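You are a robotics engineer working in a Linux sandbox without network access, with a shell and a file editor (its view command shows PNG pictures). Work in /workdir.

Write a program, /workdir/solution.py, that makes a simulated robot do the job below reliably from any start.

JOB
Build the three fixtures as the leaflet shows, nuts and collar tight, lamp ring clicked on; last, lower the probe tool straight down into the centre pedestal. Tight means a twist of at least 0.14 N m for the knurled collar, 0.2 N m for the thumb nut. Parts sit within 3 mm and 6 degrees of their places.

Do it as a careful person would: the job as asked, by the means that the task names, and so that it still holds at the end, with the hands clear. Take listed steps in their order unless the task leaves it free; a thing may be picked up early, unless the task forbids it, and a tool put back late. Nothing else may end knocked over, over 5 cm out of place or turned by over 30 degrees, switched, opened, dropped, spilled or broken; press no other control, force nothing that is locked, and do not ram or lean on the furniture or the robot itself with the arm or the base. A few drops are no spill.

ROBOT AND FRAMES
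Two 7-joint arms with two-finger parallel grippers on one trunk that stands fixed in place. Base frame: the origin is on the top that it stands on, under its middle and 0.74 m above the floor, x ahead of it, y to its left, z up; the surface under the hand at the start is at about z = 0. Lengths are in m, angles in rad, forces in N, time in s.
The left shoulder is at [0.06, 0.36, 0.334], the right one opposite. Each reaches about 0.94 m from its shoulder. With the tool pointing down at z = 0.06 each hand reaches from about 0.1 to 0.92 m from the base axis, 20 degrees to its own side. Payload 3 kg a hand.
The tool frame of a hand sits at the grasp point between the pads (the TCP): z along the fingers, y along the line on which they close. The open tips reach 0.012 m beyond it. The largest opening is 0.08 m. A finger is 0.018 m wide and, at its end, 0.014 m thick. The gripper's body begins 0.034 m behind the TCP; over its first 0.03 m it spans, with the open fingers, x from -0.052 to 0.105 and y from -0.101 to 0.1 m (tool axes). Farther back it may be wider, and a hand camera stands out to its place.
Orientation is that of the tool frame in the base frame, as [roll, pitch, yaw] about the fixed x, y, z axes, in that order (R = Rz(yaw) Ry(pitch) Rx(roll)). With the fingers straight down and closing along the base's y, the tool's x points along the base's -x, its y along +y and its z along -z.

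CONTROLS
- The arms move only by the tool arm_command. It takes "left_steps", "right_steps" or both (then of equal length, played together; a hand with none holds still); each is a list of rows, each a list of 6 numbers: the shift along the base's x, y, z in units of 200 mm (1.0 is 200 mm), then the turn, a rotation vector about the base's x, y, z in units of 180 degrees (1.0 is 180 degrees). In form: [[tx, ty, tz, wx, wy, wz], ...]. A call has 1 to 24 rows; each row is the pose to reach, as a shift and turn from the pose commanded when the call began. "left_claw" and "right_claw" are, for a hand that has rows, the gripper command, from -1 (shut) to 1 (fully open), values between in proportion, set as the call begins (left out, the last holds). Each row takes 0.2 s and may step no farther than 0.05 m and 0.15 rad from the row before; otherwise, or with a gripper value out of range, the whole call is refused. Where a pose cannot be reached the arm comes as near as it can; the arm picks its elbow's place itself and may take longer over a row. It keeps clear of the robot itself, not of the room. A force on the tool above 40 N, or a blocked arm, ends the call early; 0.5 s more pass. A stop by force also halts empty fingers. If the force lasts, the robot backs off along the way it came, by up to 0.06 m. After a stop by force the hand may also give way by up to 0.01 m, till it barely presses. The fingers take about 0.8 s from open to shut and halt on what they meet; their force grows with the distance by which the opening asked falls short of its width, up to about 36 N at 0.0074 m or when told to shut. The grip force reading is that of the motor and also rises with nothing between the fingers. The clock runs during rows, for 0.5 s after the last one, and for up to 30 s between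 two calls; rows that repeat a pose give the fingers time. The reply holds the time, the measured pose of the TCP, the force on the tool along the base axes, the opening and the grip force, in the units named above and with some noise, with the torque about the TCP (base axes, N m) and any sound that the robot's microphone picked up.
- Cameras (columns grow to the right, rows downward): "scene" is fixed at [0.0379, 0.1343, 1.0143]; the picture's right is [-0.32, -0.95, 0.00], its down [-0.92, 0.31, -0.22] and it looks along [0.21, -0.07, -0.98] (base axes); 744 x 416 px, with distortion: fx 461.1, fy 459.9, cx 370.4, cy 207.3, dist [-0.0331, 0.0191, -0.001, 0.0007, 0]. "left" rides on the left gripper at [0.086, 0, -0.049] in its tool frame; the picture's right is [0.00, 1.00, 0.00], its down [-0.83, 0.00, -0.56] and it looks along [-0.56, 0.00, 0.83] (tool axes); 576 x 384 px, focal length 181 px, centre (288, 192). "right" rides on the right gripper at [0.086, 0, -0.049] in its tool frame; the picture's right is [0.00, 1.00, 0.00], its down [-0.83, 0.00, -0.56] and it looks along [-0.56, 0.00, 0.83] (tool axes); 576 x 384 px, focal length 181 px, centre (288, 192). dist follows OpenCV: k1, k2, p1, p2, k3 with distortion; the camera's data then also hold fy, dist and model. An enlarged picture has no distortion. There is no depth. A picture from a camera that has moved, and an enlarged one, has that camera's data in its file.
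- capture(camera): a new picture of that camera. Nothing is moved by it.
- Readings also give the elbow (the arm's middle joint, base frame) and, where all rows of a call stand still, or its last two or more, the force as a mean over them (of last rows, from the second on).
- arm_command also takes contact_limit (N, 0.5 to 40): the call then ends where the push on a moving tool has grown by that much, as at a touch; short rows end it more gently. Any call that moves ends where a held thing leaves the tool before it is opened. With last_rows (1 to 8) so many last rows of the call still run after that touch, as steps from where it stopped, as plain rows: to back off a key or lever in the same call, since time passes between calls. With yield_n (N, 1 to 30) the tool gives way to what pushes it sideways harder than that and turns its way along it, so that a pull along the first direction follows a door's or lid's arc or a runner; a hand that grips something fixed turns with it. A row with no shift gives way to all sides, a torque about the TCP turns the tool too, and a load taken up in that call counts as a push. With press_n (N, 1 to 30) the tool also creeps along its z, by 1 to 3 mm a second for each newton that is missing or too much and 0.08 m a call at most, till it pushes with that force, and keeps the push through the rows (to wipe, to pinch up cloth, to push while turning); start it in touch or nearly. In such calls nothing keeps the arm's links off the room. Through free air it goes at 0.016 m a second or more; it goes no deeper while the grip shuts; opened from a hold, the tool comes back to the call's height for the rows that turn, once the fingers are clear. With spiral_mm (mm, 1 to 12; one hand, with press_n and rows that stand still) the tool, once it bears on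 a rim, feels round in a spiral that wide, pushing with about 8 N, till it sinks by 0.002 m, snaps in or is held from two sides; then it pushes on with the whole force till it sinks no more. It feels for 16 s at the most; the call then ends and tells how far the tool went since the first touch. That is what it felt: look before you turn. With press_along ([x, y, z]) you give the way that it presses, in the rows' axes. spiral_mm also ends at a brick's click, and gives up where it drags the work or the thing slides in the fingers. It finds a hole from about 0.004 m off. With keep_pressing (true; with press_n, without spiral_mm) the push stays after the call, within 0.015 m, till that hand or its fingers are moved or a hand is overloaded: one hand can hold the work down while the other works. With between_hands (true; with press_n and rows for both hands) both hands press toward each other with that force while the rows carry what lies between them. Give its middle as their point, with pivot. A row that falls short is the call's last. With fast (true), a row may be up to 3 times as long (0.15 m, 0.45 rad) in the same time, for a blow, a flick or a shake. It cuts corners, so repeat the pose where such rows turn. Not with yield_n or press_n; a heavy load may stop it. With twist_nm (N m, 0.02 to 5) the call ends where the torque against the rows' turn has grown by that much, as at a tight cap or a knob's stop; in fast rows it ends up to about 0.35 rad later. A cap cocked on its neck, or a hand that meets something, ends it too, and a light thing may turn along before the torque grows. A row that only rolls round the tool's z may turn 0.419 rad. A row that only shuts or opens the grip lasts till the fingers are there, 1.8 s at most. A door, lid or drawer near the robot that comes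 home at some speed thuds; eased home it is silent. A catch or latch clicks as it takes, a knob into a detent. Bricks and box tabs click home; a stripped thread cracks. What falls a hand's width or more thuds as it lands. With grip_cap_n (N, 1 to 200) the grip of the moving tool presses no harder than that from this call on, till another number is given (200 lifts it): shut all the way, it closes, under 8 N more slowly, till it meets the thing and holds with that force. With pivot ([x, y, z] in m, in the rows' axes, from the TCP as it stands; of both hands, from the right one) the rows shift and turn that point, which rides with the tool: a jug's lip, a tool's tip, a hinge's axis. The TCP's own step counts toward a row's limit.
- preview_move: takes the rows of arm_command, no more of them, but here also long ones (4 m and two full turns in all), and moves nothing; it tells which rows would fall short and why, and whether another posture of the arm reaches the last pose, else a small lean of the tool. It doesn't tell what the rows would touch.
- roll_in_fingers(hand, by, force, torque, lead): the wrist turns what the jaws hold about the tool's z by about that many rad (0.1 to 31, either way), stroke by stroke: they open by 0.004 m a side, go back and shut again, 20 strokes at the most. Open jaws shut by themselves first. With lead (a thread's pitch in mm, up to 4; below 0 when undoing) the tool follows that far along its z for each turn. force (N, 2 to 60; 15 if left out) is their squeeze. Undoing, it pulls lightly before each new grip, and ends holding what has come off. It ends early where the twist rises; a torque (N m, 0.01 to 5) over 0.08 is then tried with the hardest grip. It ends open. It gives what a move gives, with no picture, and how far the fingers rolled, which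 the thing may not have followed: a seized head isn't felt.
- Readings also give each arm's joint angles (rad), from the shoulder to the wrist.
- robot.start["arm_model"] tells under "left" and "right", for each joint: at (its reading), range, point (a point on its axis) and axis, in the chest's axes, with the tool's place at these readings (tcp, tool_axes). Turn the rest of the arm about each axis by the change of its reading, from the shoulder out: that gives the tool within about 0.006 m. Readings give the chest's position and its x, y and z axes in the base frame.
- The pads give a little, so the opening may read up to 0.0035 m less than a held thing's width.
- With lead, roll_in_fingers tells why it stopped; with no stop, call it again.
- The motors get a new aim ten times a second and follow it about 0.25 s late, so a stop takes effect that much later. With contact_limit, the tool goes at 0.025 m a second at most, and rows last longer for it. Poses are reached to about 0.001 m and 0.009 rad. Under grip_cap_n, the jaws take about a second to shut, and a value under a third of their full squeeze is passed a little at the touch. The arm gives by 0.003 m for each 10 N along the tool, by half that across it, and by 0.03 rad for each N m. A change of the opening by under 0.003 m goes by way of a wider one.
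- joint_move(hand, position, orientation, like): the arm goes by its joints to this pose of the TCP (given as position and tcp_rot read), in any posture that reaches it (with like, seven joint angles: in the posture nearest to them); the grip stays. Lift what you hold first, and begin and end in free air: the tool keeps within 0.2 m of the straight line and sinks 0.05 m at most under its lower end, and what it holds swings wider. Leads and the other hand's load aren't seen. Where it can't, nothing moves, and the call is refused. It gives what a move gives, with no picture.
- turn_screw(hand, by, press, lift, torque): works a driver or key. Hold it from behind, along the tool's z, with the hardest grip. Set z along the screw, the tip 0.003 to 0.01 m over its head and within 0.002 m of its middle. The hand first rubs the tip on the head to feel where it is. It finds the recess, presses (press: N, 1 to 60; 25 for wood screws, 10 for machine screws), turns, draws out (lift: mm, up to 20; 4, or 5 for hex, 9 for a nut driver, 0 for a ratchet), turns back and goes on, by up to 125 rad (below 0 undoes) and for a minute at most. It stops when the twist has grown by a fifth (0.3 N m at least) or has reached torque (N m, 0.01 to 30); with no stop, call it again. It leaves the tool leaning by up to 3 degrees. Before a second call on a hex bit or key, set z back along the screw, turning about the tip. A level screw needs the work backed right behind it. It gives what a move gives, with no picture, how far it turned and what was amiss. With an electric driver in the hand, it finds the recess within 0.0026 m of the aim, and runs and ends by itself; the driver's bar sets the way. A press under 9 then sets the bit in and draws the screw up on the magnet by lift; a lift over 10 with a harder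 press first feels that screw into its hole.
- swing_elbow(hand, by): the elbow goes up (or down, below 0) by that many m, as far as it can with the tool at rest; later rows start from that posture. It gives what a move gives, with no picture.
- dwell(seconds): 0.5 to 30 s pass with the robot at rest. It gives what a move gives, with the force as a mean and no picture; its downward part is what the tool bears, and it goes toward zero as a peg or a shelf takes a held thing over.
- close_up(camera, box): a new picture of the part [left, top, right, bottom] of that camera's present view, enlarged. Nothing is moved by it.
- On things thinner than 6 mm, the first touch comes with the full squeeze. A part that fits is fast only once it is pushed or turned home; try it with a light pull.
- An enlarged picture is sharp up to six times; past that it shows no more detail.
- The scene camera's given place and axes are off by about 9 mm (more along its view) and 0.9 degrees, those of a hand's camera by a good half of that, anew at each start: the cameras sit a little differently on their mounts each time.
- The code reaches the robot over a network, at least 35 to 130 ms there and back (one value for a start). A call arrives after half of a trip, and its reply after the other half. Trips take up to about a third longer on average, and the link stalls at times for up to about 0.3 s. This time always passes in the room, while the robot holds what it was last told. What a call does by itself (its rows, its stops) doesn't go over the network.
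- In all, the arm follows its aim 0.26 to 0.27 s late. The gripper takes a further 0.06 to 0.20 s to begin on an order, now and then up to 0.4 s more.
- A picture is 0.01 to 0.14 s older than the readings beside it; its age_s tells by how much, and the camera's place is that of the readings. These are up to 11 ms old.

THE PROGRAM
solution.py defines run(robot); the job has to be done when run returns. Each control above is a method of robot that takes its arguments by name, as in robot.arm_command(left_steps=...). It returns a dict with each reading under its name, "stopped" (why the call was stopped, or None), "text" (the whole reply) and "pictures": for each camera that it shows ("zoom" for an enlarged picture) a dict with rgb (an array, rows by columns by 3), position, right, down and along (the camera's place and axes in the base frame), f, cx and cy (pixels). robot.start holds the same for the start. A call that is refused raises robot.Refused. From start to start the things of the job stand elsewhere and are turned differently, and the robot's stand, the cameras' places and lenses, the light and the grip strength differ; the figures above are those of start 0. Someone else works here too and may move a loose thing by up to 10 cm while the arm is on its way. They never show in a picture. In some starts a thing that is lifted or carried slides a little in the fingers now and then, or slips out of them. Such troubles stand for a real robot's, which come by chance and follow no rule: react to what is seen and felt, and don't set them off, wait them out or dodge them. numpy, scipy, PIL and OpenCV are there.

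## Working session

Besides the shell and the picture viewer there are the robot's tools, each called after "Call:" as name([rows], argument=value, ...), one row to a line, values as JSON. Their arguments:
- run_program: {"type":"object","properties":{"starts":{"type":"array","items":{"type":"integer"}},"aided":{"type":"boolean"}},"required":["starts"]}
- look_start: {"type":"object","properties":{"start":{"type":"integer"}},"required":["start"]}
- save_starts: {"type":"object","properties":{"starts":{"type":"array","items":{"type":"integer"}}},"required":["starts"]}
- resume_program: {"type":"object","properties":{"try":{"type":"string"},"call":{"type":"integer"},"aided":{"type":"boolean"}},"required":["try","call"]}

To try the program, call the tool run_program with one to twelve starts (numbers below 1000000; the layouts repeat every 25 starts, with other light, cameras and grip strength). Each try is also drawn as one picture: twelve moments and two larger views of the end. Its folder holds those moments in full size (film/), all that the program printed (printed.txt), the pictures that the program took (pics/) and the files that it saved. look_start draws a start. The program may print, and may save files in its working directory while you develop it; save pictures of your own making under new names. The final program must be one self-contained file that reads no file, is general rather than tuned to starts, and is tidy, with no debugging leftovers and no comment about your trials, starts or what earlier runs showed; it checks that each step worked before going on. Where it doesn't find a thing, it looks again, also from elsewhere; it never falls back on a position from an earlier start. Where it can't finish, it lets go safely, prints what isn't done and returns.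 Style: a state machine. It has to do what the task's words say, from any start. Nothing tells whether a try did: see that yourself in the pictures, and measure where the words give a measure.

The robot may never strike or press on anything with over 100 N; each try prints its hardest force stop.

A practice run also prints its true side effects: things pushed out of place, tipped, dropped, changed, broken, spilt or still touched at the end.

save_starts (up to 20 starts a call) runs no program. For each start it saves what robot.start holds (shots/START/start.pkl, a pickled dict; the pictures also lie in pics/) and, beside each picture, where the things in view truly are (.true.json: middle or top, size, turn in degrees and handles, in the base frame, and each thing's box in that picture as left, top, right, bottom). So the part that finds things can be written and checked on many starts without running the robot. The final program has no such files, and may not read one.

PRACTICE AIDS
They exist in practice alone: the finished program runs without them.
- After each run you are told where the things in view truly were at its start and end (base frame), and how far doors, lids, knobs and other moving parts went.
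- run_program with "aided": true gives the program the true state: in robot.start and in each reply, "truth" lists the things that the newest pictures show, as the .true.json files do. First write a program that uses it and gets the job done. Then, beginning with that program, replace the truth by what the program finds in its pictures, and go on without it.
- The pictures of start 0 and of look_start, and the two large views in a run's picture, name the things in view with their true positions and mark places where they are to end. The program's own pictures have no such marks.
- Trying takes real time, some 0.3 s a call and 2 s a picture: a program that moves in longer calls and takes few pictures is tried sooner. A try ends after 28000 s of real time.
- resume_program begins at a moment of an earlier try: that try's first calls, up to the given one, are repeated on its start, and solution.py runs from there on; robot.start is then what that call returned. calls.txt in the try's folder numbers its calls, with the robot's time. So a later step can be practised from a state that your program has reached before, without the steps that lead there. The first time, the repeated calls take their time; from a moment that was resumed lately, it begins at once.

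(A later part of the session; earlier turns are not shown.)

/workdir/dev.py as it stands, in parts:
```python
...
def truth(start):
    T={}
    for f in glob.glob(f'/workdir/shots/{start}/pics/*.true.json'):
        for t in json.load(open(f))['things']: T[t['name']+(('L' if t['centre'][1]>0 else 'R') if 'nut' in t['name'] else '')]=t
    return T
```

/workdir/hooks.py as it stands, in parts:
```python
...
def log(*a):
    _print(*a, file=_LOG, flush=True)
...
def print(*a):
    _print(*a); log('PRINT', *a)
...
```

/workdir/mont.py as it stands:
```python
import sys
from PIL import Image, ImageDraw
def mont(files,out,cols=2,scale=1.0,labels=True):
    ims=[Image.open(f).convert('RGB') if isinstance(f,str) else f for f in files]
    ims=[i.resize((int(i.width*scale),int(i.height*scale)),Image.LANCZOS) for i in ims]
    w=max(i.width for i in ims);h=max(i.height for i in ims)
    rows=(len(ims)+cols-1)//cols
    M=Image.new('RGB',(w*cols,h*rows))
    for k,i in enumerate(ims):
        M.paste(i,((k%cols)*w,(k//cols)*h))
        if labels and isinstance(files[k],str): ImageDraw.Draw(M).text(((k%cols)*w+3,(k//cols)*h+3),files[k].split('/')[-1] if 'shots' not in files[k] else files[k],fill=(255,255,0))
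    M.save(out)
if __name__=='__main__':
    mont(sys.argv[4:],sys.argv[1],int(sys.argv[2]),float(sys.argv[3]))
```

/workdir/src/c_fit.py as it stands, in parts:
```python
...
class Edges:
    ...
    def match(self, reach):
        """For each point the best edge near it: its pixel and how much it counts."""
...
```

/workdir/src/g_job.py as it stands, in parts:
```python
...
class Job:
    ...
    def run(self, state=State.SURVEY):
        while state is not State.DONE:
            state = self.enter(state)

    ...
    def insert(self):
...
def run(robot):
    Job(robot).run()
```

View /workdir/v/a.png

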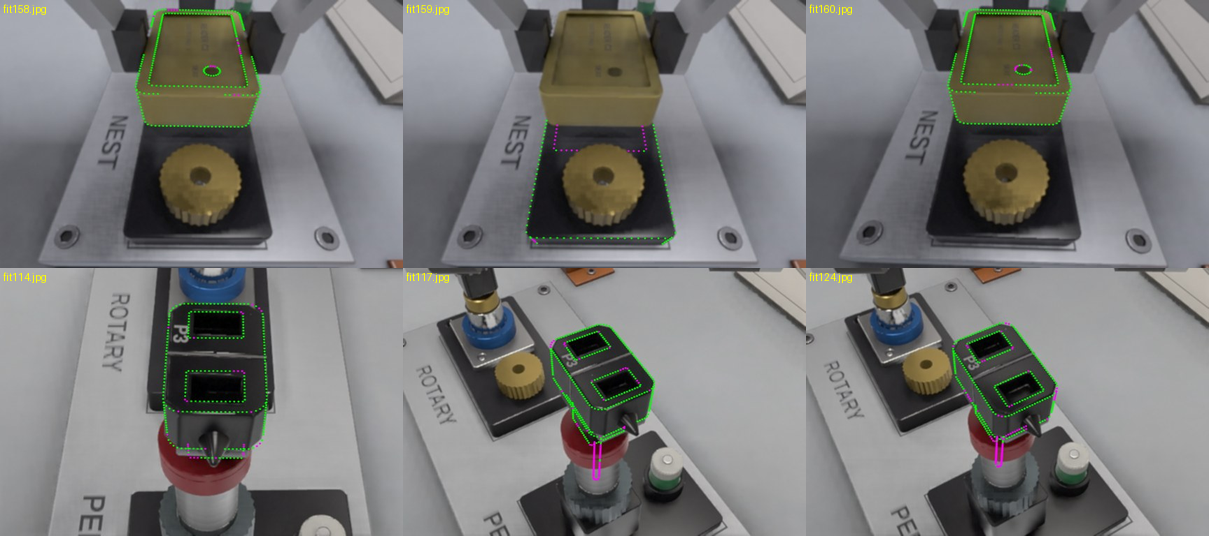

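```bash
cd /workdir && for s in 0 1 2 5 6 7; do echo "== $s"; awk '/^S[0-9]+ /{st=$3" "$4" "$5} /heard/{match($0,/heard[^|]*/); printf "%s: %s; ", st, substr($0,RSTART,RLENGTH)} /40 N/{printf "%s: 40N; ", st}' runs/031_start$s/log.txt; echo; done; ./lq runs/031_start5 "INSPECT steel" 40 | cut -c1-170
```

```text
== 0
CARRY second thumb: heard: thud ; INSERT lamp ring: heard: snap ; SEARCH reader housing: 40N; SEARCH reader housing: 40N; SEARCH reader housing: 40N; 
== 1
INSERT reader housing: 40N; INSERT probe tool: heard: snap ; 
== 2
NEXT_STEP rotary base: 40N; DRAG steel plate: 40N; INSERT lamp ring: heard: snap ; NEXT_STEP key tool: 40N; 
== 5

== 6
NEXT_STEP rotary base: 40N; GRASP steel plate: 40N; GRASP blue ring: 40N; INSERT lamp ring: heard: snap ; INSERT reader housing: 40N; 
== 7
NEXT_STEP rotary base: 40N; CARRY second thumb: heard: thud ; SEARCH second thumb: 40N; 
S102 #321 INSPECT steel plate 
  FIT55 refine steel plate sup 0.57 n587 d=[ 0.65 -1.32 -0.13] (326.2 180.6 10.2 y123.3 t14.5)
  FIT56 refine steel plate sup 0.58 n396 d=[ 1.   -2.01 -0.02] (326.4 178.7 15.0 y42.6 t165.5)
  FIT57 slanted steel plate sup 0.68 n588 d=[ 0.4   0.33 -1.52] (326.6 181.0 8.6 y123.9 t14.8)
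PRINT steel plate: it is not where it was
S103 #331 SEARCH steel plate 
  FIT58 refine steel plate sup 0.22 n478 d=[-0.07  1.83 -0.  ] (310.1 84.0 23.6 y-91.6 t0.0)
S104 #342 SEARCH steel plate 
S105 #342 INSPECT steel plate 
  FIT60 refine steel plate sup 0.61 n545 d=[ 0.5  -0.8   0.24] (326.2 180.0 2.6 y123.9 t12.5)
  FIT61 refine steel plate sup 0.59 n352 d=[ 2.67  2.14 -0.03] (328.3 181.9 7.1 y51.0 t167.4)
S107 #352 APPROACH steel plate left w-8 goal (290.3 163.1 5.9 y123.4 t13.7) DRAG
S108 #361 DRAG steel plate 
  *#366 t1181 l4  {cl: 3} -> (321.9 178.1 28.8 y26.0 t14.8) o0.1 F[0.7, -0.6, 1.1] TOUCH
  *#367 t1183 l7  {press_n: 5, press_along: [0, 0, -1]} -> (284.9 160.7 21.0 y25.9 t14.8) o0.1 F[-0.7, 0.9, -1.2] 
S109 #368 SEARCH steel plate 
  FIT64 refine steel plate sup 0.33 n626 d=[-0.62  3.71 -0.  ] (309.6 85.9 23.6 y-94.4 t0.0)
  FIT65 refine steel plate sup 0.32 n759 d=[-3.37 -1.51  0.04] (322.7 179.0 5.9 y123.1 t13.7)
S110 #374 SEARCH steel plate 
S111 #374 INSPECT steel plate 
  FIT66 refine steel plate sup 0.58 n322 d=[ 0.03 -0.17  0.14] (312.4 171.6 4.8 y-4.7 t179.9)
  FIT67 refine steel plate sup 0.49 n514 d=[ 0.25 -0.36  0.11] (312.6 171.5 -0.2 y-56.4 t0.0)
S113 #384 APPROACH steel plate left w38 goal (430.0 12.6 328.9 y-90.0 t84.8) PASS
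  *#421 t1285 r6  {cl: 3} -> (189.1 49.6 13.4 y-0.0 t0.2) o43.0 F[-0.1, -0.5, -0.6] TOUCH
S118 #421 RELEASE steel plate height 0.74
S121 #424 APPROACH steel plate left w38 goal (310.2 82.1 23.6 y-89.9 t0.0) SEAT
    slid 0.80 0.81 [ 0.93  0.1  -0.08] [ 0.05 -0.12  0.04]
  *#442 t1318 l15  {cl: 7} -> (309.8 82.1 41.1 y-89.9 t0.1) o36.7 F[-0.2, -0.1, 0.1] TOUCH
  *#443 t1324 l3  {press_n: 10, press_along: [0, 0, -1], spiral_mm: 3} -> (310.5 83.3 41.3 y-90.1 t0.2) o36.7 F[-1.2, -1.1, 0.9] the left: [0.0006, 0.0014, 0.0002] | SANK
S126 #443 RELEASE steel plate height 5.19
  FIT75 refine steel plate sup 0.67 n186 d=[-0.21 -2.95  0.04] (310.4 79.8 23.6 y-87.4 t0.0)
PRINT steel plate: it is not where it was left
S128 #446 INSPECT steel plate 
  FIT76 refine steel plate sup 0.52 n447 d=[-0.18  0.1   0.14] (310.4 82.8 23.7 y-90.4 t0.1)
  FIT77 refine steel plate sup 0.60 n330 d=[-0.17  0.12  0.13] (310.4 82.8 28.6 y-119.9 t179.9)
S130 #452 APPROACH steel plate left w38 goal (430.0 12.7 329.9 y180.0 t89.7) PASS
  *#483 t1382 r6  {cl: 3} -> (190.0 50.4 12.3 y-0.0 t0.0) o42.8 F[0.0, 0.0, 0.4] TOUCH
S135 #483 RELEASE steel plate height 0.01
S138 #486 APPROACH steel plate left w38 goal (310.0 81.9 23.6 y-89.9 t0.0) SEAT
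  *#501 t1408 l3   -> (310.4 82.0 80.8 y-89.8 t0.1) o0.0 F[0.0, -0.2, -0.2] the held thing left the tool
```

```bash
cd /workdir && sed -n '/APPROACH second/,$p' runs/031_start7/log.txt | grep -vE "^S.*(SEARCH|PLAN|CHECK)" | sed -E 's/ T\[[^]]*\]//; s/ q\[[^]]*\]//; s/ real [0-9]+//' | cut -c1-170 | head -50
```

```text
S91 #309 APPROACH second thumb nut right grip (0.0 0.0 23.9 y0.0 t25.0) w24 goal (440.0 -200.0 0.0 y25.9 t0.0) FETCH
   #310 t916 l2   -> (309.5 35.7 115.8 y-77.0 t0.3) o37.8 F[0.4, 0.4, 0.1] 
   #311 t919 l0 joint_move  -> (359.2 640.3 280.6 y19.9 t0.1) o37.8 F[0.0, 0.4, -0.3] 
   #312 t920 l1   -> (359.6 640.2 279.9 y19.9 t0.1) o37.8 F[-0.9, 0.0, -0.7] 
   #313 t922 r0 joint_move  -> (482.2 -380.9 64.9 y-0.1 t24.8) o59.6 F[0.0, -0.5, -0.9] 
   #314 preview ok
   #315 t924 r3  {'right_claw': -0.19} -> (482.3 -381.0 64.9 y-0.1 t24.8) o32.5 F[0.8, -0.5, 0.4] 
  FIT66 refine second thumb nut sup 1.00 n209 d=[ 0.6  -0.7  -0.02] (463.6 -382.1 -0.0 y0.0 t0.0)
S92 #316 GRASP second thumb nut 
   #317 t926 r5   -> (470.4 -381.7 36.8 y-0.1 t24.8) o32.5 F[0.4, 0.2, -1.0] 
   #318 t927 r4   -> (469.5 -381.3 36.6 y-0.1 t24.8) o32.5 F[0.3, 0.4, 0.2] 
   #319 t928 r4   -> (469.9 -382.8 36.8 y-0.1 t25.3) o32.5 F[-1.1, 0.3, 0.0] 
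  *#320 t930 r6  {'contact_limit': 6} -> (463.4 -382.7 23.9 y-0.1 t25.3) o32.5 F[-0.1, 0.1, 0.5] 
   #321 t931 r1  {'right_claw': -1.0} -> (463.4 -382.6 24.0 y-0.1 t25.3) o23.7 F[-0.7, -0.4, 0.0] 
S93 #321 CARRY second thumb nut 
   #322 t933 r2   -> (474.7 -382.8 48.2 y-0.1 t25.3) o23.7 F[-0.6, 0.7, -0.8] 
   #323 t934 r0 joint_move  -> (444.1 -197.8 48.6 y25.6 t25.1) o15.5 F[0.1, -0.3, 0.0] 
   #324 preview ok
  *#325 t935 r3   -> (441.2 -200.3 40.9 y25.6 t25.2) o0.0 F[0.1, 0.1, -0.4] stop row 3: the held thing left the tool
S94 #325 RECOVER second thumb nut 
   #326 t936 r3   -> (459.9 -193.7 85.8 y25.4 t25.4) o0.0 F[-0.6, 0.0, 0.1] 
PRINT second thumb nut: it slipped out of the fingers
   #327 t938 r0 joint_move  -> (470.6 -288.1 219.7 y9.8 t24.8) o0.0 F[-0.4, 0.2, 0.2] 
   #328 t940 r4  {'right_claw': 1.0} -> (471.1 -288.1 219.3 y9.9 t24.9) o80.1 F[1.6, 0.8, 0.3] 
  FIT67 refine second thumb nut sup 0.17 n151 d=[-0.21 -4.15  0.  ] (309.5 -212.7 24.4 y-90.0 t0.0)
  FIT68 refine second thumb nut sup 0.10 n399 d=[-2.8   0.77 -0.  ] (460.8 -381.3 -0.0 y0.0 t0.0)
S97 #332 INSPECT second thumb nut 
   #333 t965 r0 joint_move  -> (446.4 -218.8 79.5 y30.0 t0.0) o80.1 F[-0.2, 0.2, 0.0] 
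   #334 t967 r3  {'right_claw': 0.2} -> (446.4 -218.8 79.4 y30.0 t0.0) o48.0 F[-1.0, -0.9, -0.7] 
   #336 t969 r0 joint_move  -> (446.7 -175.5 64.0 y90.1 t39.9) o48.0 F[-1.1, -0.4, 0.4] 
   #337 t970 r3  {'right_claw': 0.2} -> (446.5 -175.6 63.9 y90.0 t39.8) o48.0 F[-0.1, -0.2, 0.1] 
  FIT69 refine second thumb nut sup 0.97 n544 d=[ 0.71 -0.29  0.22] (445.8 -210.8 12.4 y9.2 t90.1)
  FIT70 refine second thumb nut sup 0.72 n587 d=[ 1.9  -7.16  0.19] (449.8 -234.3 12.3 y-170.8 t90.0)
  FIT71 slanted second thumb nut sup 0.98 n546 d=[-0.05 -0.02  0.22] (445.8 -210.8 12.6 y17.0 t90.1)
S99 #338 APPROACH second thumb nut right grip (0.0 5.7 12.0 y90.0 t135.1) w24 goal (430.0 -20.8 321.4 y-165.0 t67.5) PASS
   #339 t983 r0 joint_move  -> (442.4 -191.5 49.5 y99.4 t45.1) o48.0 F[0.0, 0.5, 0.9] 
   #340 preview ok
   #341 t985 r3  {'right_claw': -0.19} -> (442.4 -191.5 49.4 y99.4 t45.1) o31.8 F[-0.4, -0.1, -0.4] 
  FIT72 refine second thumb nut sup 1.00 n247 d=[0.05 0.08 0.06] (445.9 -210.7 12.4 y9.2 t90.1)
S100 #342 GRASP second thumb nut 
   #343 t987 r4   -> (444.7 -205.5 35.0 y99.4 t45.1) o31.8 F[0.2, -0.2, 0.0] 
  *#344 t990 r10  {'contact_limit': 6} -> (448.2 -222.5 18.0 y99.4 t45.1) o31.8 F[0.2, -0.2, 0.9] 
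   #345 t990 r1  {'right_claw': -1.0} -> (448.2 -222.5 18.0 y99.4 t45.1) o24.3 F[-0.3, 0.2, 0.3] 
S101 #345 CARRY second thumb nut 
   #346 t997 r21   -> (395.1 96.2 341.4 y99.4 t45.1) o24.3 F[-0.1, -0.5, -1.1] 
   #347 t999 r0 joint_move  -> (346.0 50.0 304.9 y20.8 t36.0) o24.3 F[0.1, -0.7, -0.5] 
   #348 t1002 r0 joint_move  -> (435.7 -32.4 339.0 y-93.6 t69.0) o24.3 F[-0.5, -0.1, -0.8] 
   #349 preview ok
   #350 t1003 r3   -> (430.8 -12.5 331.2 y-93.5 t68.9) o24.3 F[0.5, 0.0, 0.1] 
S102 #350 TAKE second thumb nut 
```

```bash
cd /workdir && sed -n '/^S102 /,$p' runs/031_start7/log.txt | grep -vE "^S.*(SEARCH|PLAN|CHECK)" | sed -E 's/ T\[[^]]*\]//; s/ q\[[^]]*\]//; s/ real [0-9]+//' | cut -c1-200 | head -42; grep -h -B3 "40 N" runs/031_start{2,6,1}/log.txt | grep -E "40 N" | sed -E 's/ T\[[^]]*\]//' | cut -c1-330;  grep "40 N" runs/031_start{0,7}/log.txt | sed -E 's/ T\[[^]]*\]//' | cut -c1-230
```

```text
S102 #350 TAKE second thumb nut 
   #351 t1006 l0 joint_move  -> (490.1 350.9 305.0 y-75.8 t35.0) o37.8 F[0.2, -0.2, -0.1] 
   #352 t1009 l0 joint_move  -> (429.3 64.0 356.9 y-165.1 t67.4) o37.8 F[-0.1, 0.2, -0.6] 
   #353 preview ok
   #354 t1010 l3  {'left_claw': -0.19} -> (429.4 64.2 356.9 y-165.1 t67.4) o32.7 F[0.9, 0.3, 0.0] 
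  FIT73 in_both_views second thumb nut sup 0.96 n400 d=[-0.19  0.29 -0.06] (429.2 -21.2 321.6 y-165.1 t67.4)
   #357 t1013 l5   -> (429.6 8.5 333.7 y-165.1 t67.4) o32.7 F[-0.7, 0.1, 0.5] 
  *#358 t1014 l4  {'contact_limit': 6} -> (429.7 -0.7 330.0 y-165.2 t67.3) o32.7 F[0.0, -1.2, -0.5] 
   #359 t1016 l1  {'left_claw': -1.0} -> (429.7 -0.7 329.9 y-165.2 t67.3) o24.0 F[0.1, 0.3, -0.7] 
   #360 t1017 r1  {'right_claw': -0.19} -> (430.8 -12.2 331.2 y-93.5 t68.9) o32.3 F[-0.3, 0.8, -0.1] 
   #361 t1019 r7   -> (444.2 -76.5 356.2 y-93.5 t68.9) o32.3 F[-0.5, -0.3, -0.1] 
   #362 t1021 r0 joint_move  -> (480.0 -367.4 291.0 y-56.6 t34.6) o32.3 F[-0.3, 0.1, 0.1] 
   #363 t1023 r0 joint_move  -> (360.2 -640.3 280.2 y-19.9 t0.1) o32.3 F[0.8, -0.1, -0.6] 
   #364 t1024 r1   -> (359.9 -640.0 280.0 y-20.0 t0.0) o32.3 F[-0.7, -0.7, -0.3] 
S103 #364 CARRY second thumb nut 
   #365 t1027 l0 joint_move  -> (384.3 -99.1 201.4 y-113.1 t28.3) o23.8 F[0.6, 0.1, -0.7] 
  *#366 t1030 l0 joint_move  -> (351.5 -155.6 135.6 y-85.7 t12.9) o0.0 F[-0.5, -1.0, -0.8] heard: thud | stopped: the held thing left the tool
S104 #366 RECOVER second thumb nut 
   #367 t1031 l3   -> (354.4 -144.1 180.3 y-85.6 t13.2) o0.0 F[-0.9, -0.6, 0.1] 
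PRINT second thumb nut: it slipped out of the fingers
   #368 t1033 l3   -> (356.3 -132.7 228.6 y-85.6 t13.3) o0.0 F[0.6, -0.1, -0.3] 
   #369 t1035 l0 joint_move  -> (549.2 286.3 262.5 y-33.4 t7.8) o0.0 F[0.2, -0.3, 0.1] 
   #370 t1038 l0 joint_move  -> (359.9 640.6 279.7 y20.0 t0.1) o0.0 F[-0.7, -0.4, -1.0] 
   #371 t1038 l1   -> (360.2 640.4 279.7 y19.9 t0.1) o0.0 F[0.9, 0.2, 0.2] 
   #372 t1040 r0 joint_move  -> (471.7 -417.2 249.7 y3.6 t12.4) o32.3 F[0.8, 0.4, 0.7] 
   #373 t1043 r0 joint_move  -> (430.8 -169.2 219.1 y27.1 t25.0) o32.3 F[0.5, 0.4, -0.4] 
   #374 t1046 r4  {'right_claw': 1.0} -> (430.7 -168.9 219.0 y27.1 t25.0) o79.4 F[0.2, 0.4, -0.3] 
  FIT74 refine second thumb nut sup 0.15 n370 d=[ 3.36  0.7  -0.  ] (313.1 -207.8 24.4 y-90.0 t0.0)
  FIT75 refine second thumb nut sup 0.01 n919 d=[-1.55  1.67  0.  ] (444.3 -209.0 12.4 y4.6 t90.1)
   #379 t1066 r0 joint_move  -> (360.6 -639.2 279.7 y-20.1 t0.0) o79.4 F[-0.4, 0.2, 0.1] 
   #380 t1067 r1   -> (360.1 -640.2 280.0 y-20.1 t0.0) o79.4 F[0.6, 0.2, 0.0] 
   #381 t1071 l0 joint_move  -> (574.4 293.6 294.5 y-19.1 t12.7) o0.0 F[0.6, 0.4, 1.2] 
   #382 t1073 l0 joint_move  -> (376.7 -151.3 267.1 y-58.2 t25.0) o0.0 F[-1.0, 1.0, 0.1] 
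   #383 t1076 l5  {'left_claw': 1.0} -> (363.4 -132.2 219.9 y-58.2 t25.3) o79.7 F[-0.7, -0.1, 0.0] 
  FIT76 refine second thumb nut sup 0.16 n490 d=[ 0.83  4.89 -0.  ] (310.6 -203.6 24.4 y-90.0 t0.0)
  FIT77 refine second thumb nut sup 0.00 n929 d=[-3.11 -2.   -0.  ] (442.8 -212.7 12.4 y13.7 t90.1)
   #388 t1101 l3   -> (376.5 -151.2 266.6 y-58.3 t25.1) o79.7 F[-0.1, 0.3, -1.1] 
   #389 t1103 l0 joint_move  -> (574.4 291.7 295.2 y-19.2 t12.5) o79.7 F[0.2, -0.1, 0.6] 
   #390 t1105 l0 joint_move  -> (359.6 640.5 280.3 y19.9 t0.1) o79.7 F[0.4, 0.8, 0.2] 
   #391 t1106 l1   -> (360.3 640.1 279.9 y19.9 t0.2) o79.7 F[0.6, 0.7, 0.2] 
   #392 t1109 r0 joint_move  -> (433.4 -219.7 219.3 y20.6 t25.1) o79.4 F[-0.3, 0.0, -0.4] 
   #393 t1110 r4  {'right_claw': 1.0} -> (433.4 -219.9 219.2 y20.6 t25.1) o79.4 F[-0.1, 0.4, 0.3] 
S4 #40 NEXT_STEP rotary base real 286 
  *#571 t1770 l7  {'press_n': 5, 'press_along': [0, 0, -1]} -> (285.3 161.9 19.2 y-41.2 t15.2) o5.5 F[-0.1, -1.1, 0.7] q[0.7,0.3,0.0,2.8,-0.0,0.3,0.0] stop row 3: the force on the tool passed its limit at 40 N (the readings are from after the stop)
S288 #840 NEXT_STEP key tool real 3228 
S4 #40 NEXT_STEP rotary base real 280 
  *#653 t1860 l3  {'contact_limit': 6} -> (189.5 50.6 12.5 y-89.3 t0.1) o45.7 F[0.6, -0.7, 0.0] q[1.2,0.3,-0.0,2.9,-0.1,-0.0,-0.3] stop row 3: the force on the tool passed its limit at 40 N (the readings are from after the stop)
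  *#718 t2007 r7  {'contact_limit': 6} -> (170.7 281.2 14.9 y150.1 t24.5) o38.1 F[0.3, -0.6, 1.4] q[1.0,0.8,0.4,1.8,0.3,0.4,-1.6] stop row 7: the force on the tool passed its limit at 40 N (the readings are from after the stop)
  *#1040 t2811 r5  {'contact_limit': 7} -> (310.3 -157.4 41.3 y90.4 t0.7) o38.9 F[0.3, -0.1, -1.2] q[0.5,0.2,0.1,2.9,-0.3,0.0,-0.7] stop row 3: the force on the tool passed its limit at 40 N (the readings are from after the stop)
  *#576 t1735 r3  {'press_n': 10, 'press_along': [0, 0, -1], 'spiral_mm': 2} -> (309.8 -155.7 36.9 y90.0 t0.2) o39.4 F[-0.3, -0.4, 0.0] q[0.7,0.2,0.0,2.9,-0.0,0.0,-0.9] the right: [-0.0008, 0.0002, 0.0] | stop row 3: the force on the tool passed its limit at 40 N (the readings are from after the stop)
runs/031_start0/log.txt:  *#887 t2640 r5  {'right_claw': 1.0} -> (567.4 -252.3 239.7 y12.1 t24.9) o80.0 F[0.4, -0.9, -0.2] q[0.2,0.3,0.0,1.9,0.0,1.4,-0.0] stop row 3: the force on the tool passed its limit at 40 N (the readings ar
runs/031_start0/log.txt:  *#905 t2684 l5  {'left_claw': 1.0} -> (591.1 19.4 280.1 y-32.7 t24.8) o79.7 F[-0.4, -0.8, 1.4] q[0.6,0.6,-0.0,1.3,0.0,1.7,0.0] stop row 2: the force on the tool passed its limit at 40 N (the readings are 
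runs/031_start0/log.txt:  *#972 t2864 r5  {'right_claw': 1.0} -> (587.6 -21.1 271.5 y32.6 t24.9) o79.8 F[0.3, -0.9, 0.7] q[0.6,0.6,0.0,1.3,-0.0,1.7,0.0] stop row 2: the force on the tool passed its limit at 40 N (the readings are 
runs/031_start7/log.txt:S4 #40 NEXT_STEP rotary base real 291 
runs/031_start7/log.txt:  *#490 t1367 l5  {'left_claw': 1.0} -> (585.3 248.4 278.5 y-12.0 t24.8) o71.7 F[-0.1, -0.5, 4.3] q[0.2,0.3,0.0,1.8,-0.0,1.5,0.0] stop row 2: the force on the tool passed its limit at 40 N (the readings are
```

```bash
cd /workdir && python3 mont.py v/a.png 3 0.7 runs/031_start7/fit0{69,73}.jpg runs/031_start5/fit0{57,66,75,76}.jpg
```

```text
(no output)
```

View /workdir/v/a.png

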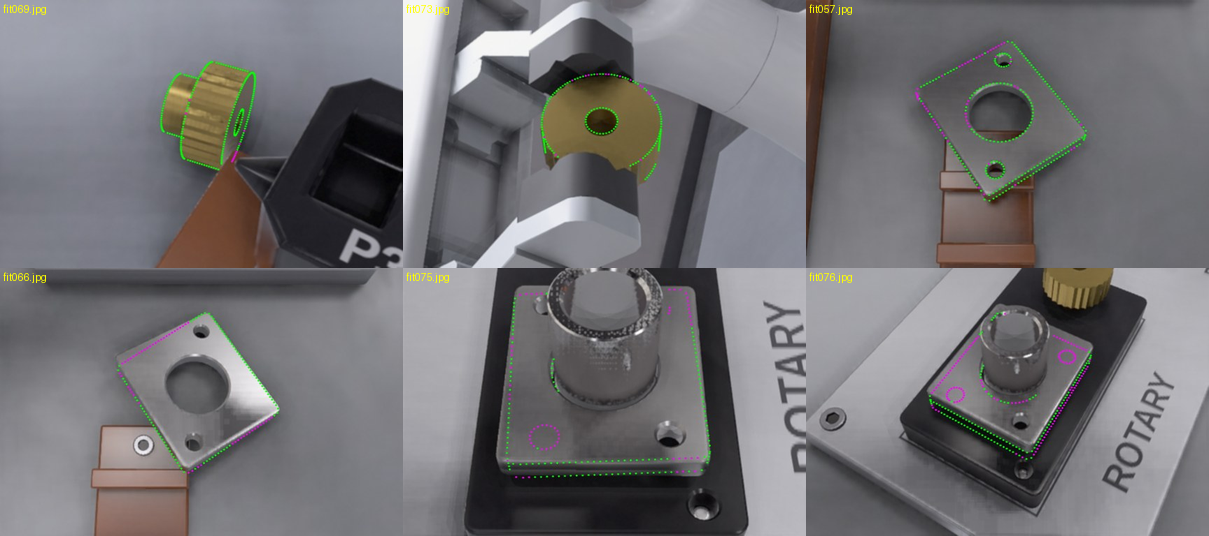

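```bash
cd /workdir && python3 - <<'EOF'
import re,collections
for s in (1,2):
    L=[re.match(r'S\d+ #(\d+) (\w+) .*?real (\d+)',l) for l in open(f'runs/031_start{s}/log.txt')]; L=[(m[2],int(m[1]),int(m[3])) for m in L if m]
    T=collections.Counter();C=collections.Counter()
    for a,b in zip(L,L[1:]): T[a[0]]+=b[2]-a[2]; C[a[0]]+=b[1]-a[1]
    print(s,L[-1],[(k,v,C[k]) for k,v in T.most_common()])
EOF
ls runs/031_start7/film; top -bn1 | head -12; cat runs/031_start7/calls.txt | tail -2 | cut -c1-200
```

```text
1 ('RETIRE', 714, 2797) [('SCREW', 629, 33), ('INSERT', 433, 67), ('APPROACH', 362, 163), ('CARRY', 233, 127), ('PLAN', 231, 0), ('MAP', 189, 0), ('INSPECT', 171, 45), ('GRASP', 126, 101), ('ALIGN', 89, 21), ('RELEASE', 89, 54), ('CHECK', 63, 27), ('TAKE', 62, 30), ('CALIBRATE', 50, 27), ('SURVEY', 33, 12), ('SEARCH', 32, 6), ('CLICK', 5, 1), ('NEXT_STEP', 0, 0)]
2 ('RETIRE', 900, 3339) [('SCREW', 732, 37), ('APPROACH', 476, 214), ('INSPECT', 381, 99), ('PLAN', 313, 0), ('SEARCH', 301, 39), ('CARRY', 288, 146), ('MAP', 195, 0), ('INSERT', 136, 45), ('GRASP', 122, 101), ('TAKE', 115, 57), ('CALIBRATE', 60, 28), ('RELEASE', 60, 56), ('ALIGN', 50, 18), ('CHECK', 49, 28), ('SURVEY', 31, 12), ('DRAG', 29, 20), ('NEXT_STEP', 1, 0), ('CLICK', 0, 0)]
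00_0s.png
01_47s.png
02_103s.png
03_193s.png
04_245s.png
05_364s.png
06_481s.png
07_673s.png
08_852s.png
09_1197s.png
10_1412s.png
11_1638s.png
top - 22:06:58 up  6:19,  0 users,  load average: 0.07, 0.34, 0.91
Tasks: 73 total, 1 running, 72 sleep, 0 d-sleep, 0 stopped, 0 zombie
%Cpu(s):  0.0 us,  2.2 sy,  0.0 ni, 91.3 id,  4.3 wa,  0.0 hi,  0.0 si,  2.2 st 
MiB Mem :   3987.3 total,   3530.4 free,    366.6 used,    324.8 buff/cache     
MiB Swap:      0.0 total,      0.0 free,      0.0 used.   3620.7 avail Mem 

  PID USER      PR  NI    VIRT    RES    SHR S  %CPU  %MEM     TIME+ COMMAND
 6192 agent     20   0    8484   5552   3296 R   4.9   0.1   0:00.01 top
    1 root      10 -10   68156  13608   9976 S   0.0   0.3   1:41.48 process_a+
    2 root      20   0       0      0      0 S   0.0   0.0   0:00.00 kthreadd
    3 root      20   0       0      0      0 S   0.0   0.0   0:00.00 pool_work+
    4 root       0 -20       0      0      0 I   0.0   0.0   0:00.00 kworker/R+
571 1637.4 s joint_move
572 1638.2 s arm_command
```

View /workdir/runs/031_start7/film.png

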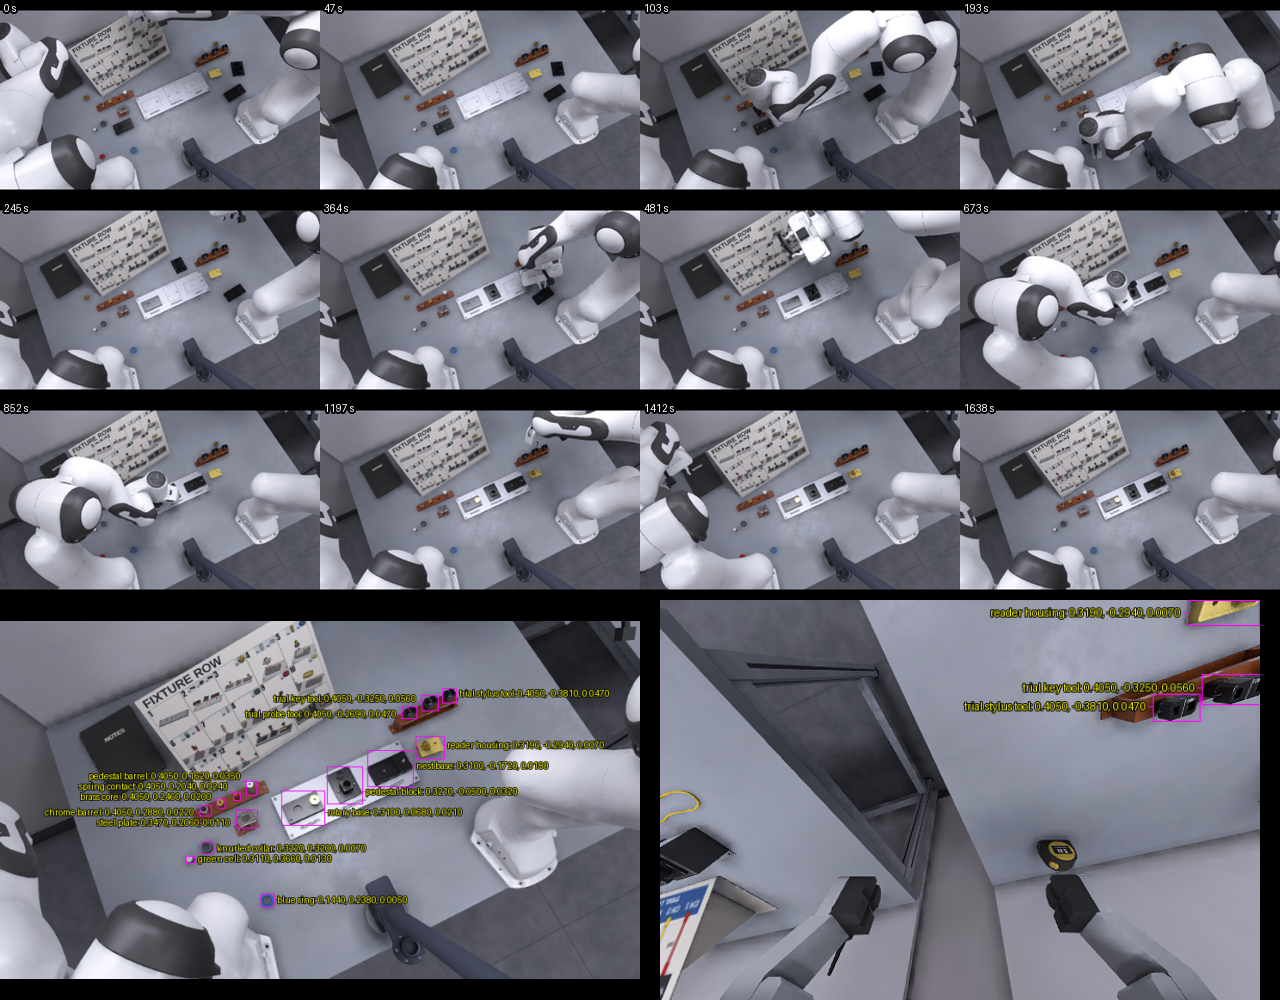

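```bash
cd /workdir && for s in 1 0 2; do sed -n '/ALIGN lamp/,/PLAN lamp/p' runs/031_start$s/log.txt | grep -E "^  \*|FIT|slid|RELEASE" | sed -E 's/ T\[[^]]*\]//; s/ q\[[^]]*\]//; s/ real [0-9]+//' | cut -c1-200 | head -9; done; for s in 0 6; do ./lg runs/031_start$s | sed -n '/APPROACH brass/,/APPROACH spring/p' | grep -E "^  \*|in_hand|RELEASE|brass core sup 0.9|PRINT" | cut -c1-190 | tail -12; done
```

```text
  FIT92 in_hand lamp ring sup 0.98 n169 d=[ 2.96 -3.09 -3.49] (312.5 -53.4 106.4 y-30.1 t1.3)
    slid 0.98 0.98 [ 4.28 -0.1  -3.5 ] [-0.33 -1.24 -0.  ]
  FIT93 refine pedestal barrel sup 0.93 n221 d=[ 0.38  0.34 -0.03] (309.9 -50.0 31.9 y-90.0 t0.1)
  *#529 t1651 l6  {'contact_limit': 7} -> (308.0 -47.5 107.1 y-44.7 t1.5) o21.8 F[-0.4, 0.1, 1.6] stop row 5: TOUCH
  *#530 t1654 l11  {'press_n': 20, 'press_along': [0, 0, -1]} -> (309.4 -49.4 99.1 y-44.7 t1.2) o21.8 F[0.0, 0.0, 17.6] 
S196 #530 RELEASE lamp ring height -4.18
  FIT94 refine lamp ring sup 0.97 n225 d=[-1.41  1.62  0.02] (310.7 -50.7 86.9 y-30.0 t0.0)
  FIT139 in_hand lamp ring sup 0.73 n166 d=[-0.03  0.01 -0.17] (309.9 -50.0 109.5 y-45.0 t0.2)
    slid 0.73 0.86 [ 2.22  0.11 -1.21] [-0.    0.24  0.  ]
  FIT140 refine pedestal barrel sup 0.95 n226 d=[0.04 0.63 0.01] (310.0 -49.3 32.0 y-90.0 t0.0)
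  *#824 t2354 l6  {'contact_limit': 7} -> (309.7 -49.2 100.8 y-44.9 t0.1) o21.6 F[0.4, -0.6, 0.5] heard: snap | stop row 6: TOUCH
S264 #824 RELEASE lamp ring height -0.04
  FIT141 refine lamp ring sup 0.86 n224 d=[-0.06 -0.17 -0.04] (309.9 -49.7 87.0 y-45.0 t0.0)
  FIT150 in_hand lamp ring sup 0.73 n162 d=[-0.19  0.01 -0.36] (309.5 -50.1 109.2 y-14.8 t0.4)
    slid 0.73 0.91 [ 2.82  0.22 -2.08] [-0.06 -0.17  0.  ]
  FIT151 refine pedestal barrel sup 0.94 n225 d=[ 0.25 -0.   -0.01] (309.7 -49.8 31.8 y-90.0 t0.0)
  *#801 t2336 l6  {'contact_limit': 7} -> (309.6 -49.7 100.5 y-44.8 t0.5) o21.5 F[-0.2, 0.0, -0.3] heard: snap | stop row 5: TOUCH
S269 #801 RELEASE lamp ring height 0.06
  FIT152 refine lamp ring sup 0.87 n225 d=[ 0.61 -0.68  0.01] (309.8 -50.2 86.8 y-15.0 t0.1)
  FIT106 refine brass core sup 0.90 n223 d=[ 1.1  -0.02  0.01] (404.8 246.4 4.0 y83.3 t0.1)
  FIT107 in_hand brass core sup 0.94 n235 d=[ 0.46 -0.49  0.19] (310.8 81.8 68.3 y-90.0 t0.5)
  *#647 t1926 l13  {cl: 7} -> (309.7 81.7 65.9 y-45.0 t0.4) o16.5 F[0.1, 0.1, 0.2] stop row 12: TOUCH
S184 #647 RELEASE brass core height 0.21
  FIT109 refine brass core sup 0.98 n192 d=[0.26 0.81 0.05] (310.0 82.3 28.9 y-92.7 t0.0)
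  *#656 t1945 l4  {cl: 3} -> (189.2 318.5 23.6 y-46.9 t49.9) o0.2 F[0.2, -0.4, 0.9] stop row 3: TOUCH
  *#657 t1947 l7  {press_n: 5, press_along: [0, 0, -1]} -> (225.8 307.8 22.6 y-46.9 t49.9) o0.2 F[0.7, 0.2, -0.8] 
  *#685 t2026 r6  {cl: 3} -> (415.2 374.9 15.1 y46.0 t25.0) o29.1 F[0.4, 0.6, 1.5] 
S198 #685 RELEASE blue ring height -0.12
  FIT117 in_hand blue ring sup 0.97 n301 d=[ 0.54 -0.35 -0.1 ] (310.2 82.0 75.6 y-134.9 t0.2)
  *#706 t2069 l16  {cl: 7} -> (309.0 82.8 41.8 y-44.9 t0.1) o29.1 F[0.1, 0.8, 1.3] stop row 16: TOUCH
S206 #706 RELEASE blue ring height 0.25
  *#681 t1908 l13  {cl: 7} -> (310.5 80.9 65.2 y-45.0 t0.7) o16.7 F[0.9, -0.1, 0.8] stop row 13: TOUCH
S180 #681 RELEASE brass core height 0.45
  FIT114 refine brass core sup 0.97 n191 d=[-0.3   0.17  0.05] (309.8 81.6 28.8 y-91.0 t0.0)
  *#693 t1930 l4  {cl: 3} -> (162.9 281.8 23.5 y-37.4 t50.0) o0.1 F[0.0, 0.9, 0.3] stop row 2: TOUCH
  *#694 t1932 l7  {press_n: 5, press_along: [0, 0, -1]} -> (195.7 258.5 21.7 y-37.4 t50.0) o0.1 F[-0.3, 0.4, 0.6] 
  *#718 t2007 r7  {cl: 6} -> (170.7 281.2 14.9 y150.1 t24.5) o38.1 F[0.3, -0.6, 1.4] stop row 7: the force on the tool passed its limit at 40 N (the readings are from after the stop)
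  *#726 t2021 r6  {cl: 3} -> (189.7 48.1 15.1 y52.2 t24.8) o28.5 F[0.1, 0.6, 0.9] 
S194 #726 RELEASE blue ring height -0.23
  FIT122 in_hand blue ring sup 0.98 n297 d=[ 0.47 -0.36 -0.18] (310.0 81.6 75.4 y-89.8 t0.5)
  *#750 t2076 l16  {cl: 7} -> (310.3 83.5 64.0 y-44.8 t0.7) o29.0 F[-0.9, -0.1, 0.2] stop row 6: TOUCH
  *#751 t2084 l3  {press_n: 10, press_along: [0, 0, -1], spiral_mm: 2} -> (309.0 81.6 42.0 y-44.2 t0.6) o28.9 F[1.8, 3.7, 1.5] the left: [-0.0012, -0.0014, 0.0] | stop row 3: SANK
S202 #751 RELEASE blue ring height 0.18
```

```bash
cd /workdir && cat > /tmp/prof.py <<'EOF'
import sys,cProfile,pstats,runpy,os
sys.argv=['t4.py','2']; sys.path.insert(0,'/workdir')
cProfile.run("runpy.run_path('t4.py',run_name='__main__')",'/tmp/p.out')
pstats.Stats('/tmp/p.out').sort_stats('cumtime').print_stats(28)
EOF
OMP_NUM_THREADS=1 OPENBLAS_NUM_THREADS=1 python3 /tmp/prof.py | cut -c1-150 | grep -v "^$" | tail -32; python3 -c "import numba" ; which gcc cc
```

```text
         17266553 function calls (17249546 primitive calls) in 148.138 seconds
   Ordered by: cumulative time
   List reduced from 2677 to 28 due to restriction <28>
   ncalls  tottime  percall  cumtime  percall filename:lineno(function)
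    530/1    0.013    0.000  148.177  148.177 {built-in method builtins.exec}
        1    0.000    0.000  148.177  148.177 <string>:1(<module>)
        1    0.000    0.000  148.177  148.177 <frozen runpy>:269(run_path)
        1    0.000    0.000  148.164  148.164 <frozen runpy>:91(_run_module_code)
        1    0.000    0.000  148.164  148.164 <frozen runpy>:65(_run_code)
        1    0.009    0.009  148.164  148.164 t4.py:1(<module>)
       24    0.001    0.000  145.875    6.078 solution_src:1620(plan)
    36014   12.368    0.000  103.007    0.003 solution_src:1081(room)
    38814    1.143    0.000   80.280    0.002 solution_src:164(distance)
   402029   42.482    0.000   76.355    0.000 solution_src:109(distance)
       24    0.001    0.000   75.330    3.139 solution_src:1248(fetch_plans)
     1164    0.207    0.000   67.572    0.058 solution_src:1187(rated_grips)
    16548    1.150    0.000   65.059    0.004 solution_src:1171(effort)
  106/105    0.001    0.000   63.723    0.607 {built-in method builtins.next}
      347    0.659    0.002   49.375    0.142 solution_src:1205(assembly_plans)
      330    0.230    0.001   47.048    0.143 solution_src:1217(free_spots)
        4    0.034    0.008   37.656    9.414 solution_src:1302(drag_plans)
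      162    0.244    0.002   34.217    0.211 solution_src:1299(<genexpr>)
  1193560   33.200    0.000   33.200    0.000 {method 'reduce' of 'numpy.ufunc' objects}
     2149    0.021    0.000   28.438    0.013 solution_src:1228(picks)
    28093    0.077    0.000   28.357    0.001 {built-in method builtins.sorted}
      373    0.006    0.000   28.308    0.076 solution_src:1112(easiest)
       24    0.005    0.000   25.804    1.075 solution_src:1593(feasible)
       46    0.018    0.000   25.794    0.561 solution_src:1148(route)
      391    0.008    0.000   19.669    0.050 {built-in method builtins.all}
     5751    0.083    0.000   19.156    0.003 solution_src:1167(<genexpr>)
   404563    0.656    0.000   18.196    0.000 {method 'max' of 'numpy.ndarray' objects}Traceback (most recent call last):
  File "<string>", line 1, in <module>
    import numba
ModuleNotFoundError: No module named 'numba'
which: no gcc in (/usr/local/sbin:/usr/local/bin:/usr/sbin:/usr/bin:/sbin:/bin)
which: no cc in (/usr/local/sbin:/usr/local/bin:/usr/sbin:/usr/bin:/sbin:/bin)
```

```bash
cd /workdir && python3 - <<'EOF'
from dev import *
import collections
S=collections.defaultdict(set)
for st in range(12):
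    for n,t in truth(st).items(): S[n].add(tuple(t.get('size',())))
for n,s in S.items(): print(n,list(s)[:3],len(s))
EOF
cat meas4.py | head -60
```

```text
rotary base [(0.092, 0.052, 0.017)] 1
steel plate [(0.044, 0.038, 0.005)] 1
chrome barrel [(0.02, 0.02, 0.036)] 1
blue ring [(0.03, 0.03, 0.009)] 1
brass core [(0.018, 0.018, 0.031)] 1
trial key tool [(0.043, 0.021, 0.062)] 1
pedestal block [(0.061, 0.08, 0.04)] 1
green cell [(0.014, 0.014, 0.025)] 1
spring contact [(0.011, 0.011, 0.04)] 1
pedestal barrel [(0.017, 0.017, 0.062)] 1
trial probe tool [(0.041, 0.02, 0.064)] 1
nest base [(0.104, 0.052, 0.012)] 1
reader housing [(0.062, 0.04, 0.015)] 1
trial stylus tool [(0.039, 0.021, 0.069)] 1
knurled collar [(0.028, 0.028, 0.013)] 1
lamp ring [(0.023, 0.023, 0.01)] 1
thumb nutL [(0.025, 0.025, 0.017)] 1
thumb nutR [(0.025, 0.025, 0.017)] 1
leaflet [(0.42, 0.193, 0.265)] 1
from meas3 import *
I=[]
I+=refit('probe',[box(14.5,10,3.5,51,64),box(9,8,2,47,51),box(6,6,1.5,35,47),pocket(4,6,0.5,64,-8),pocket(4,6,0.5,64,8),rod(1,0,18),box(84,14,0,24,35,56,kind='bulk')],L(405,-269,15,-90),views('probe_top','probe_side'))
I+=refit('key',[box(15.7,10.5,3.5,45,61),box(10.5,9,2,39,45),box(8,8,1.5,24,39),pocket(4,6,0.5,61,-9),pocket(4,6,0.5,61,9),box(1.3,4,0,0,8),box(84,14,0,13,24,0,kind='bulk')],L(405,-325,26,-90),views('key_top','key_side'))
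I+=refit('stylus',[box(13.7,10.4,3.5,54,69),box(8.5,8,2,49,54),box(6.7,6.7,1.5,38,49),pocket(4,6,0.5,69,-7.5),pocket(4,6,0.5,69,7.5),rod(2.4,0,21),box(84,14,0,27,38,-56,kind='bulk')],L(405,-381,12,-90),views('stylus_top','stylus_side'))
I+=refit('trackr',[box(84,14,0,39,50),box(96,14,0,0,3)],L(405,-325,0,-90),views('stylus_top','stylus_side','probe_top','probe_side','nest_top'))[-1:]
I+=refit('prack',[box(85,16.3,0.5,3,14),box(98,16.3,0,0,3)],L(405,225,0,-90),views('cbar_top','cbar_side','pbar_top','pbar_side','spring_side'))[3:4]
mont(I,'v/b.png',4)
J=[]
for s in S:
    if s['tag']=='fing' and s['open']>0.01:
        v=View(s['pic'],M['left']); o=s['open']*500
        NOM=Pose([0.086,0,-0.049],np.array([[0,1,0],[-0.8273,0,-0.5617],[-0.5617,0,0.8273]]).T)
        T=v.given*NOM.inv(); print(o)
        if 15<o<25:
            J.append(plane(v,T.to_world([0.009,0,0])*1000,T.R[:,1],-T.R[:,2],50,-20,40,1/9))
            J.append(plane(v,T.to_world([0,o/1000,0])*1000,T.R[:,0],-T.R[:,2],20,-20,40,1/9))
mont(J+[Image.open('v/b.png').resize((1000,375))],'v/a.png',2)
```

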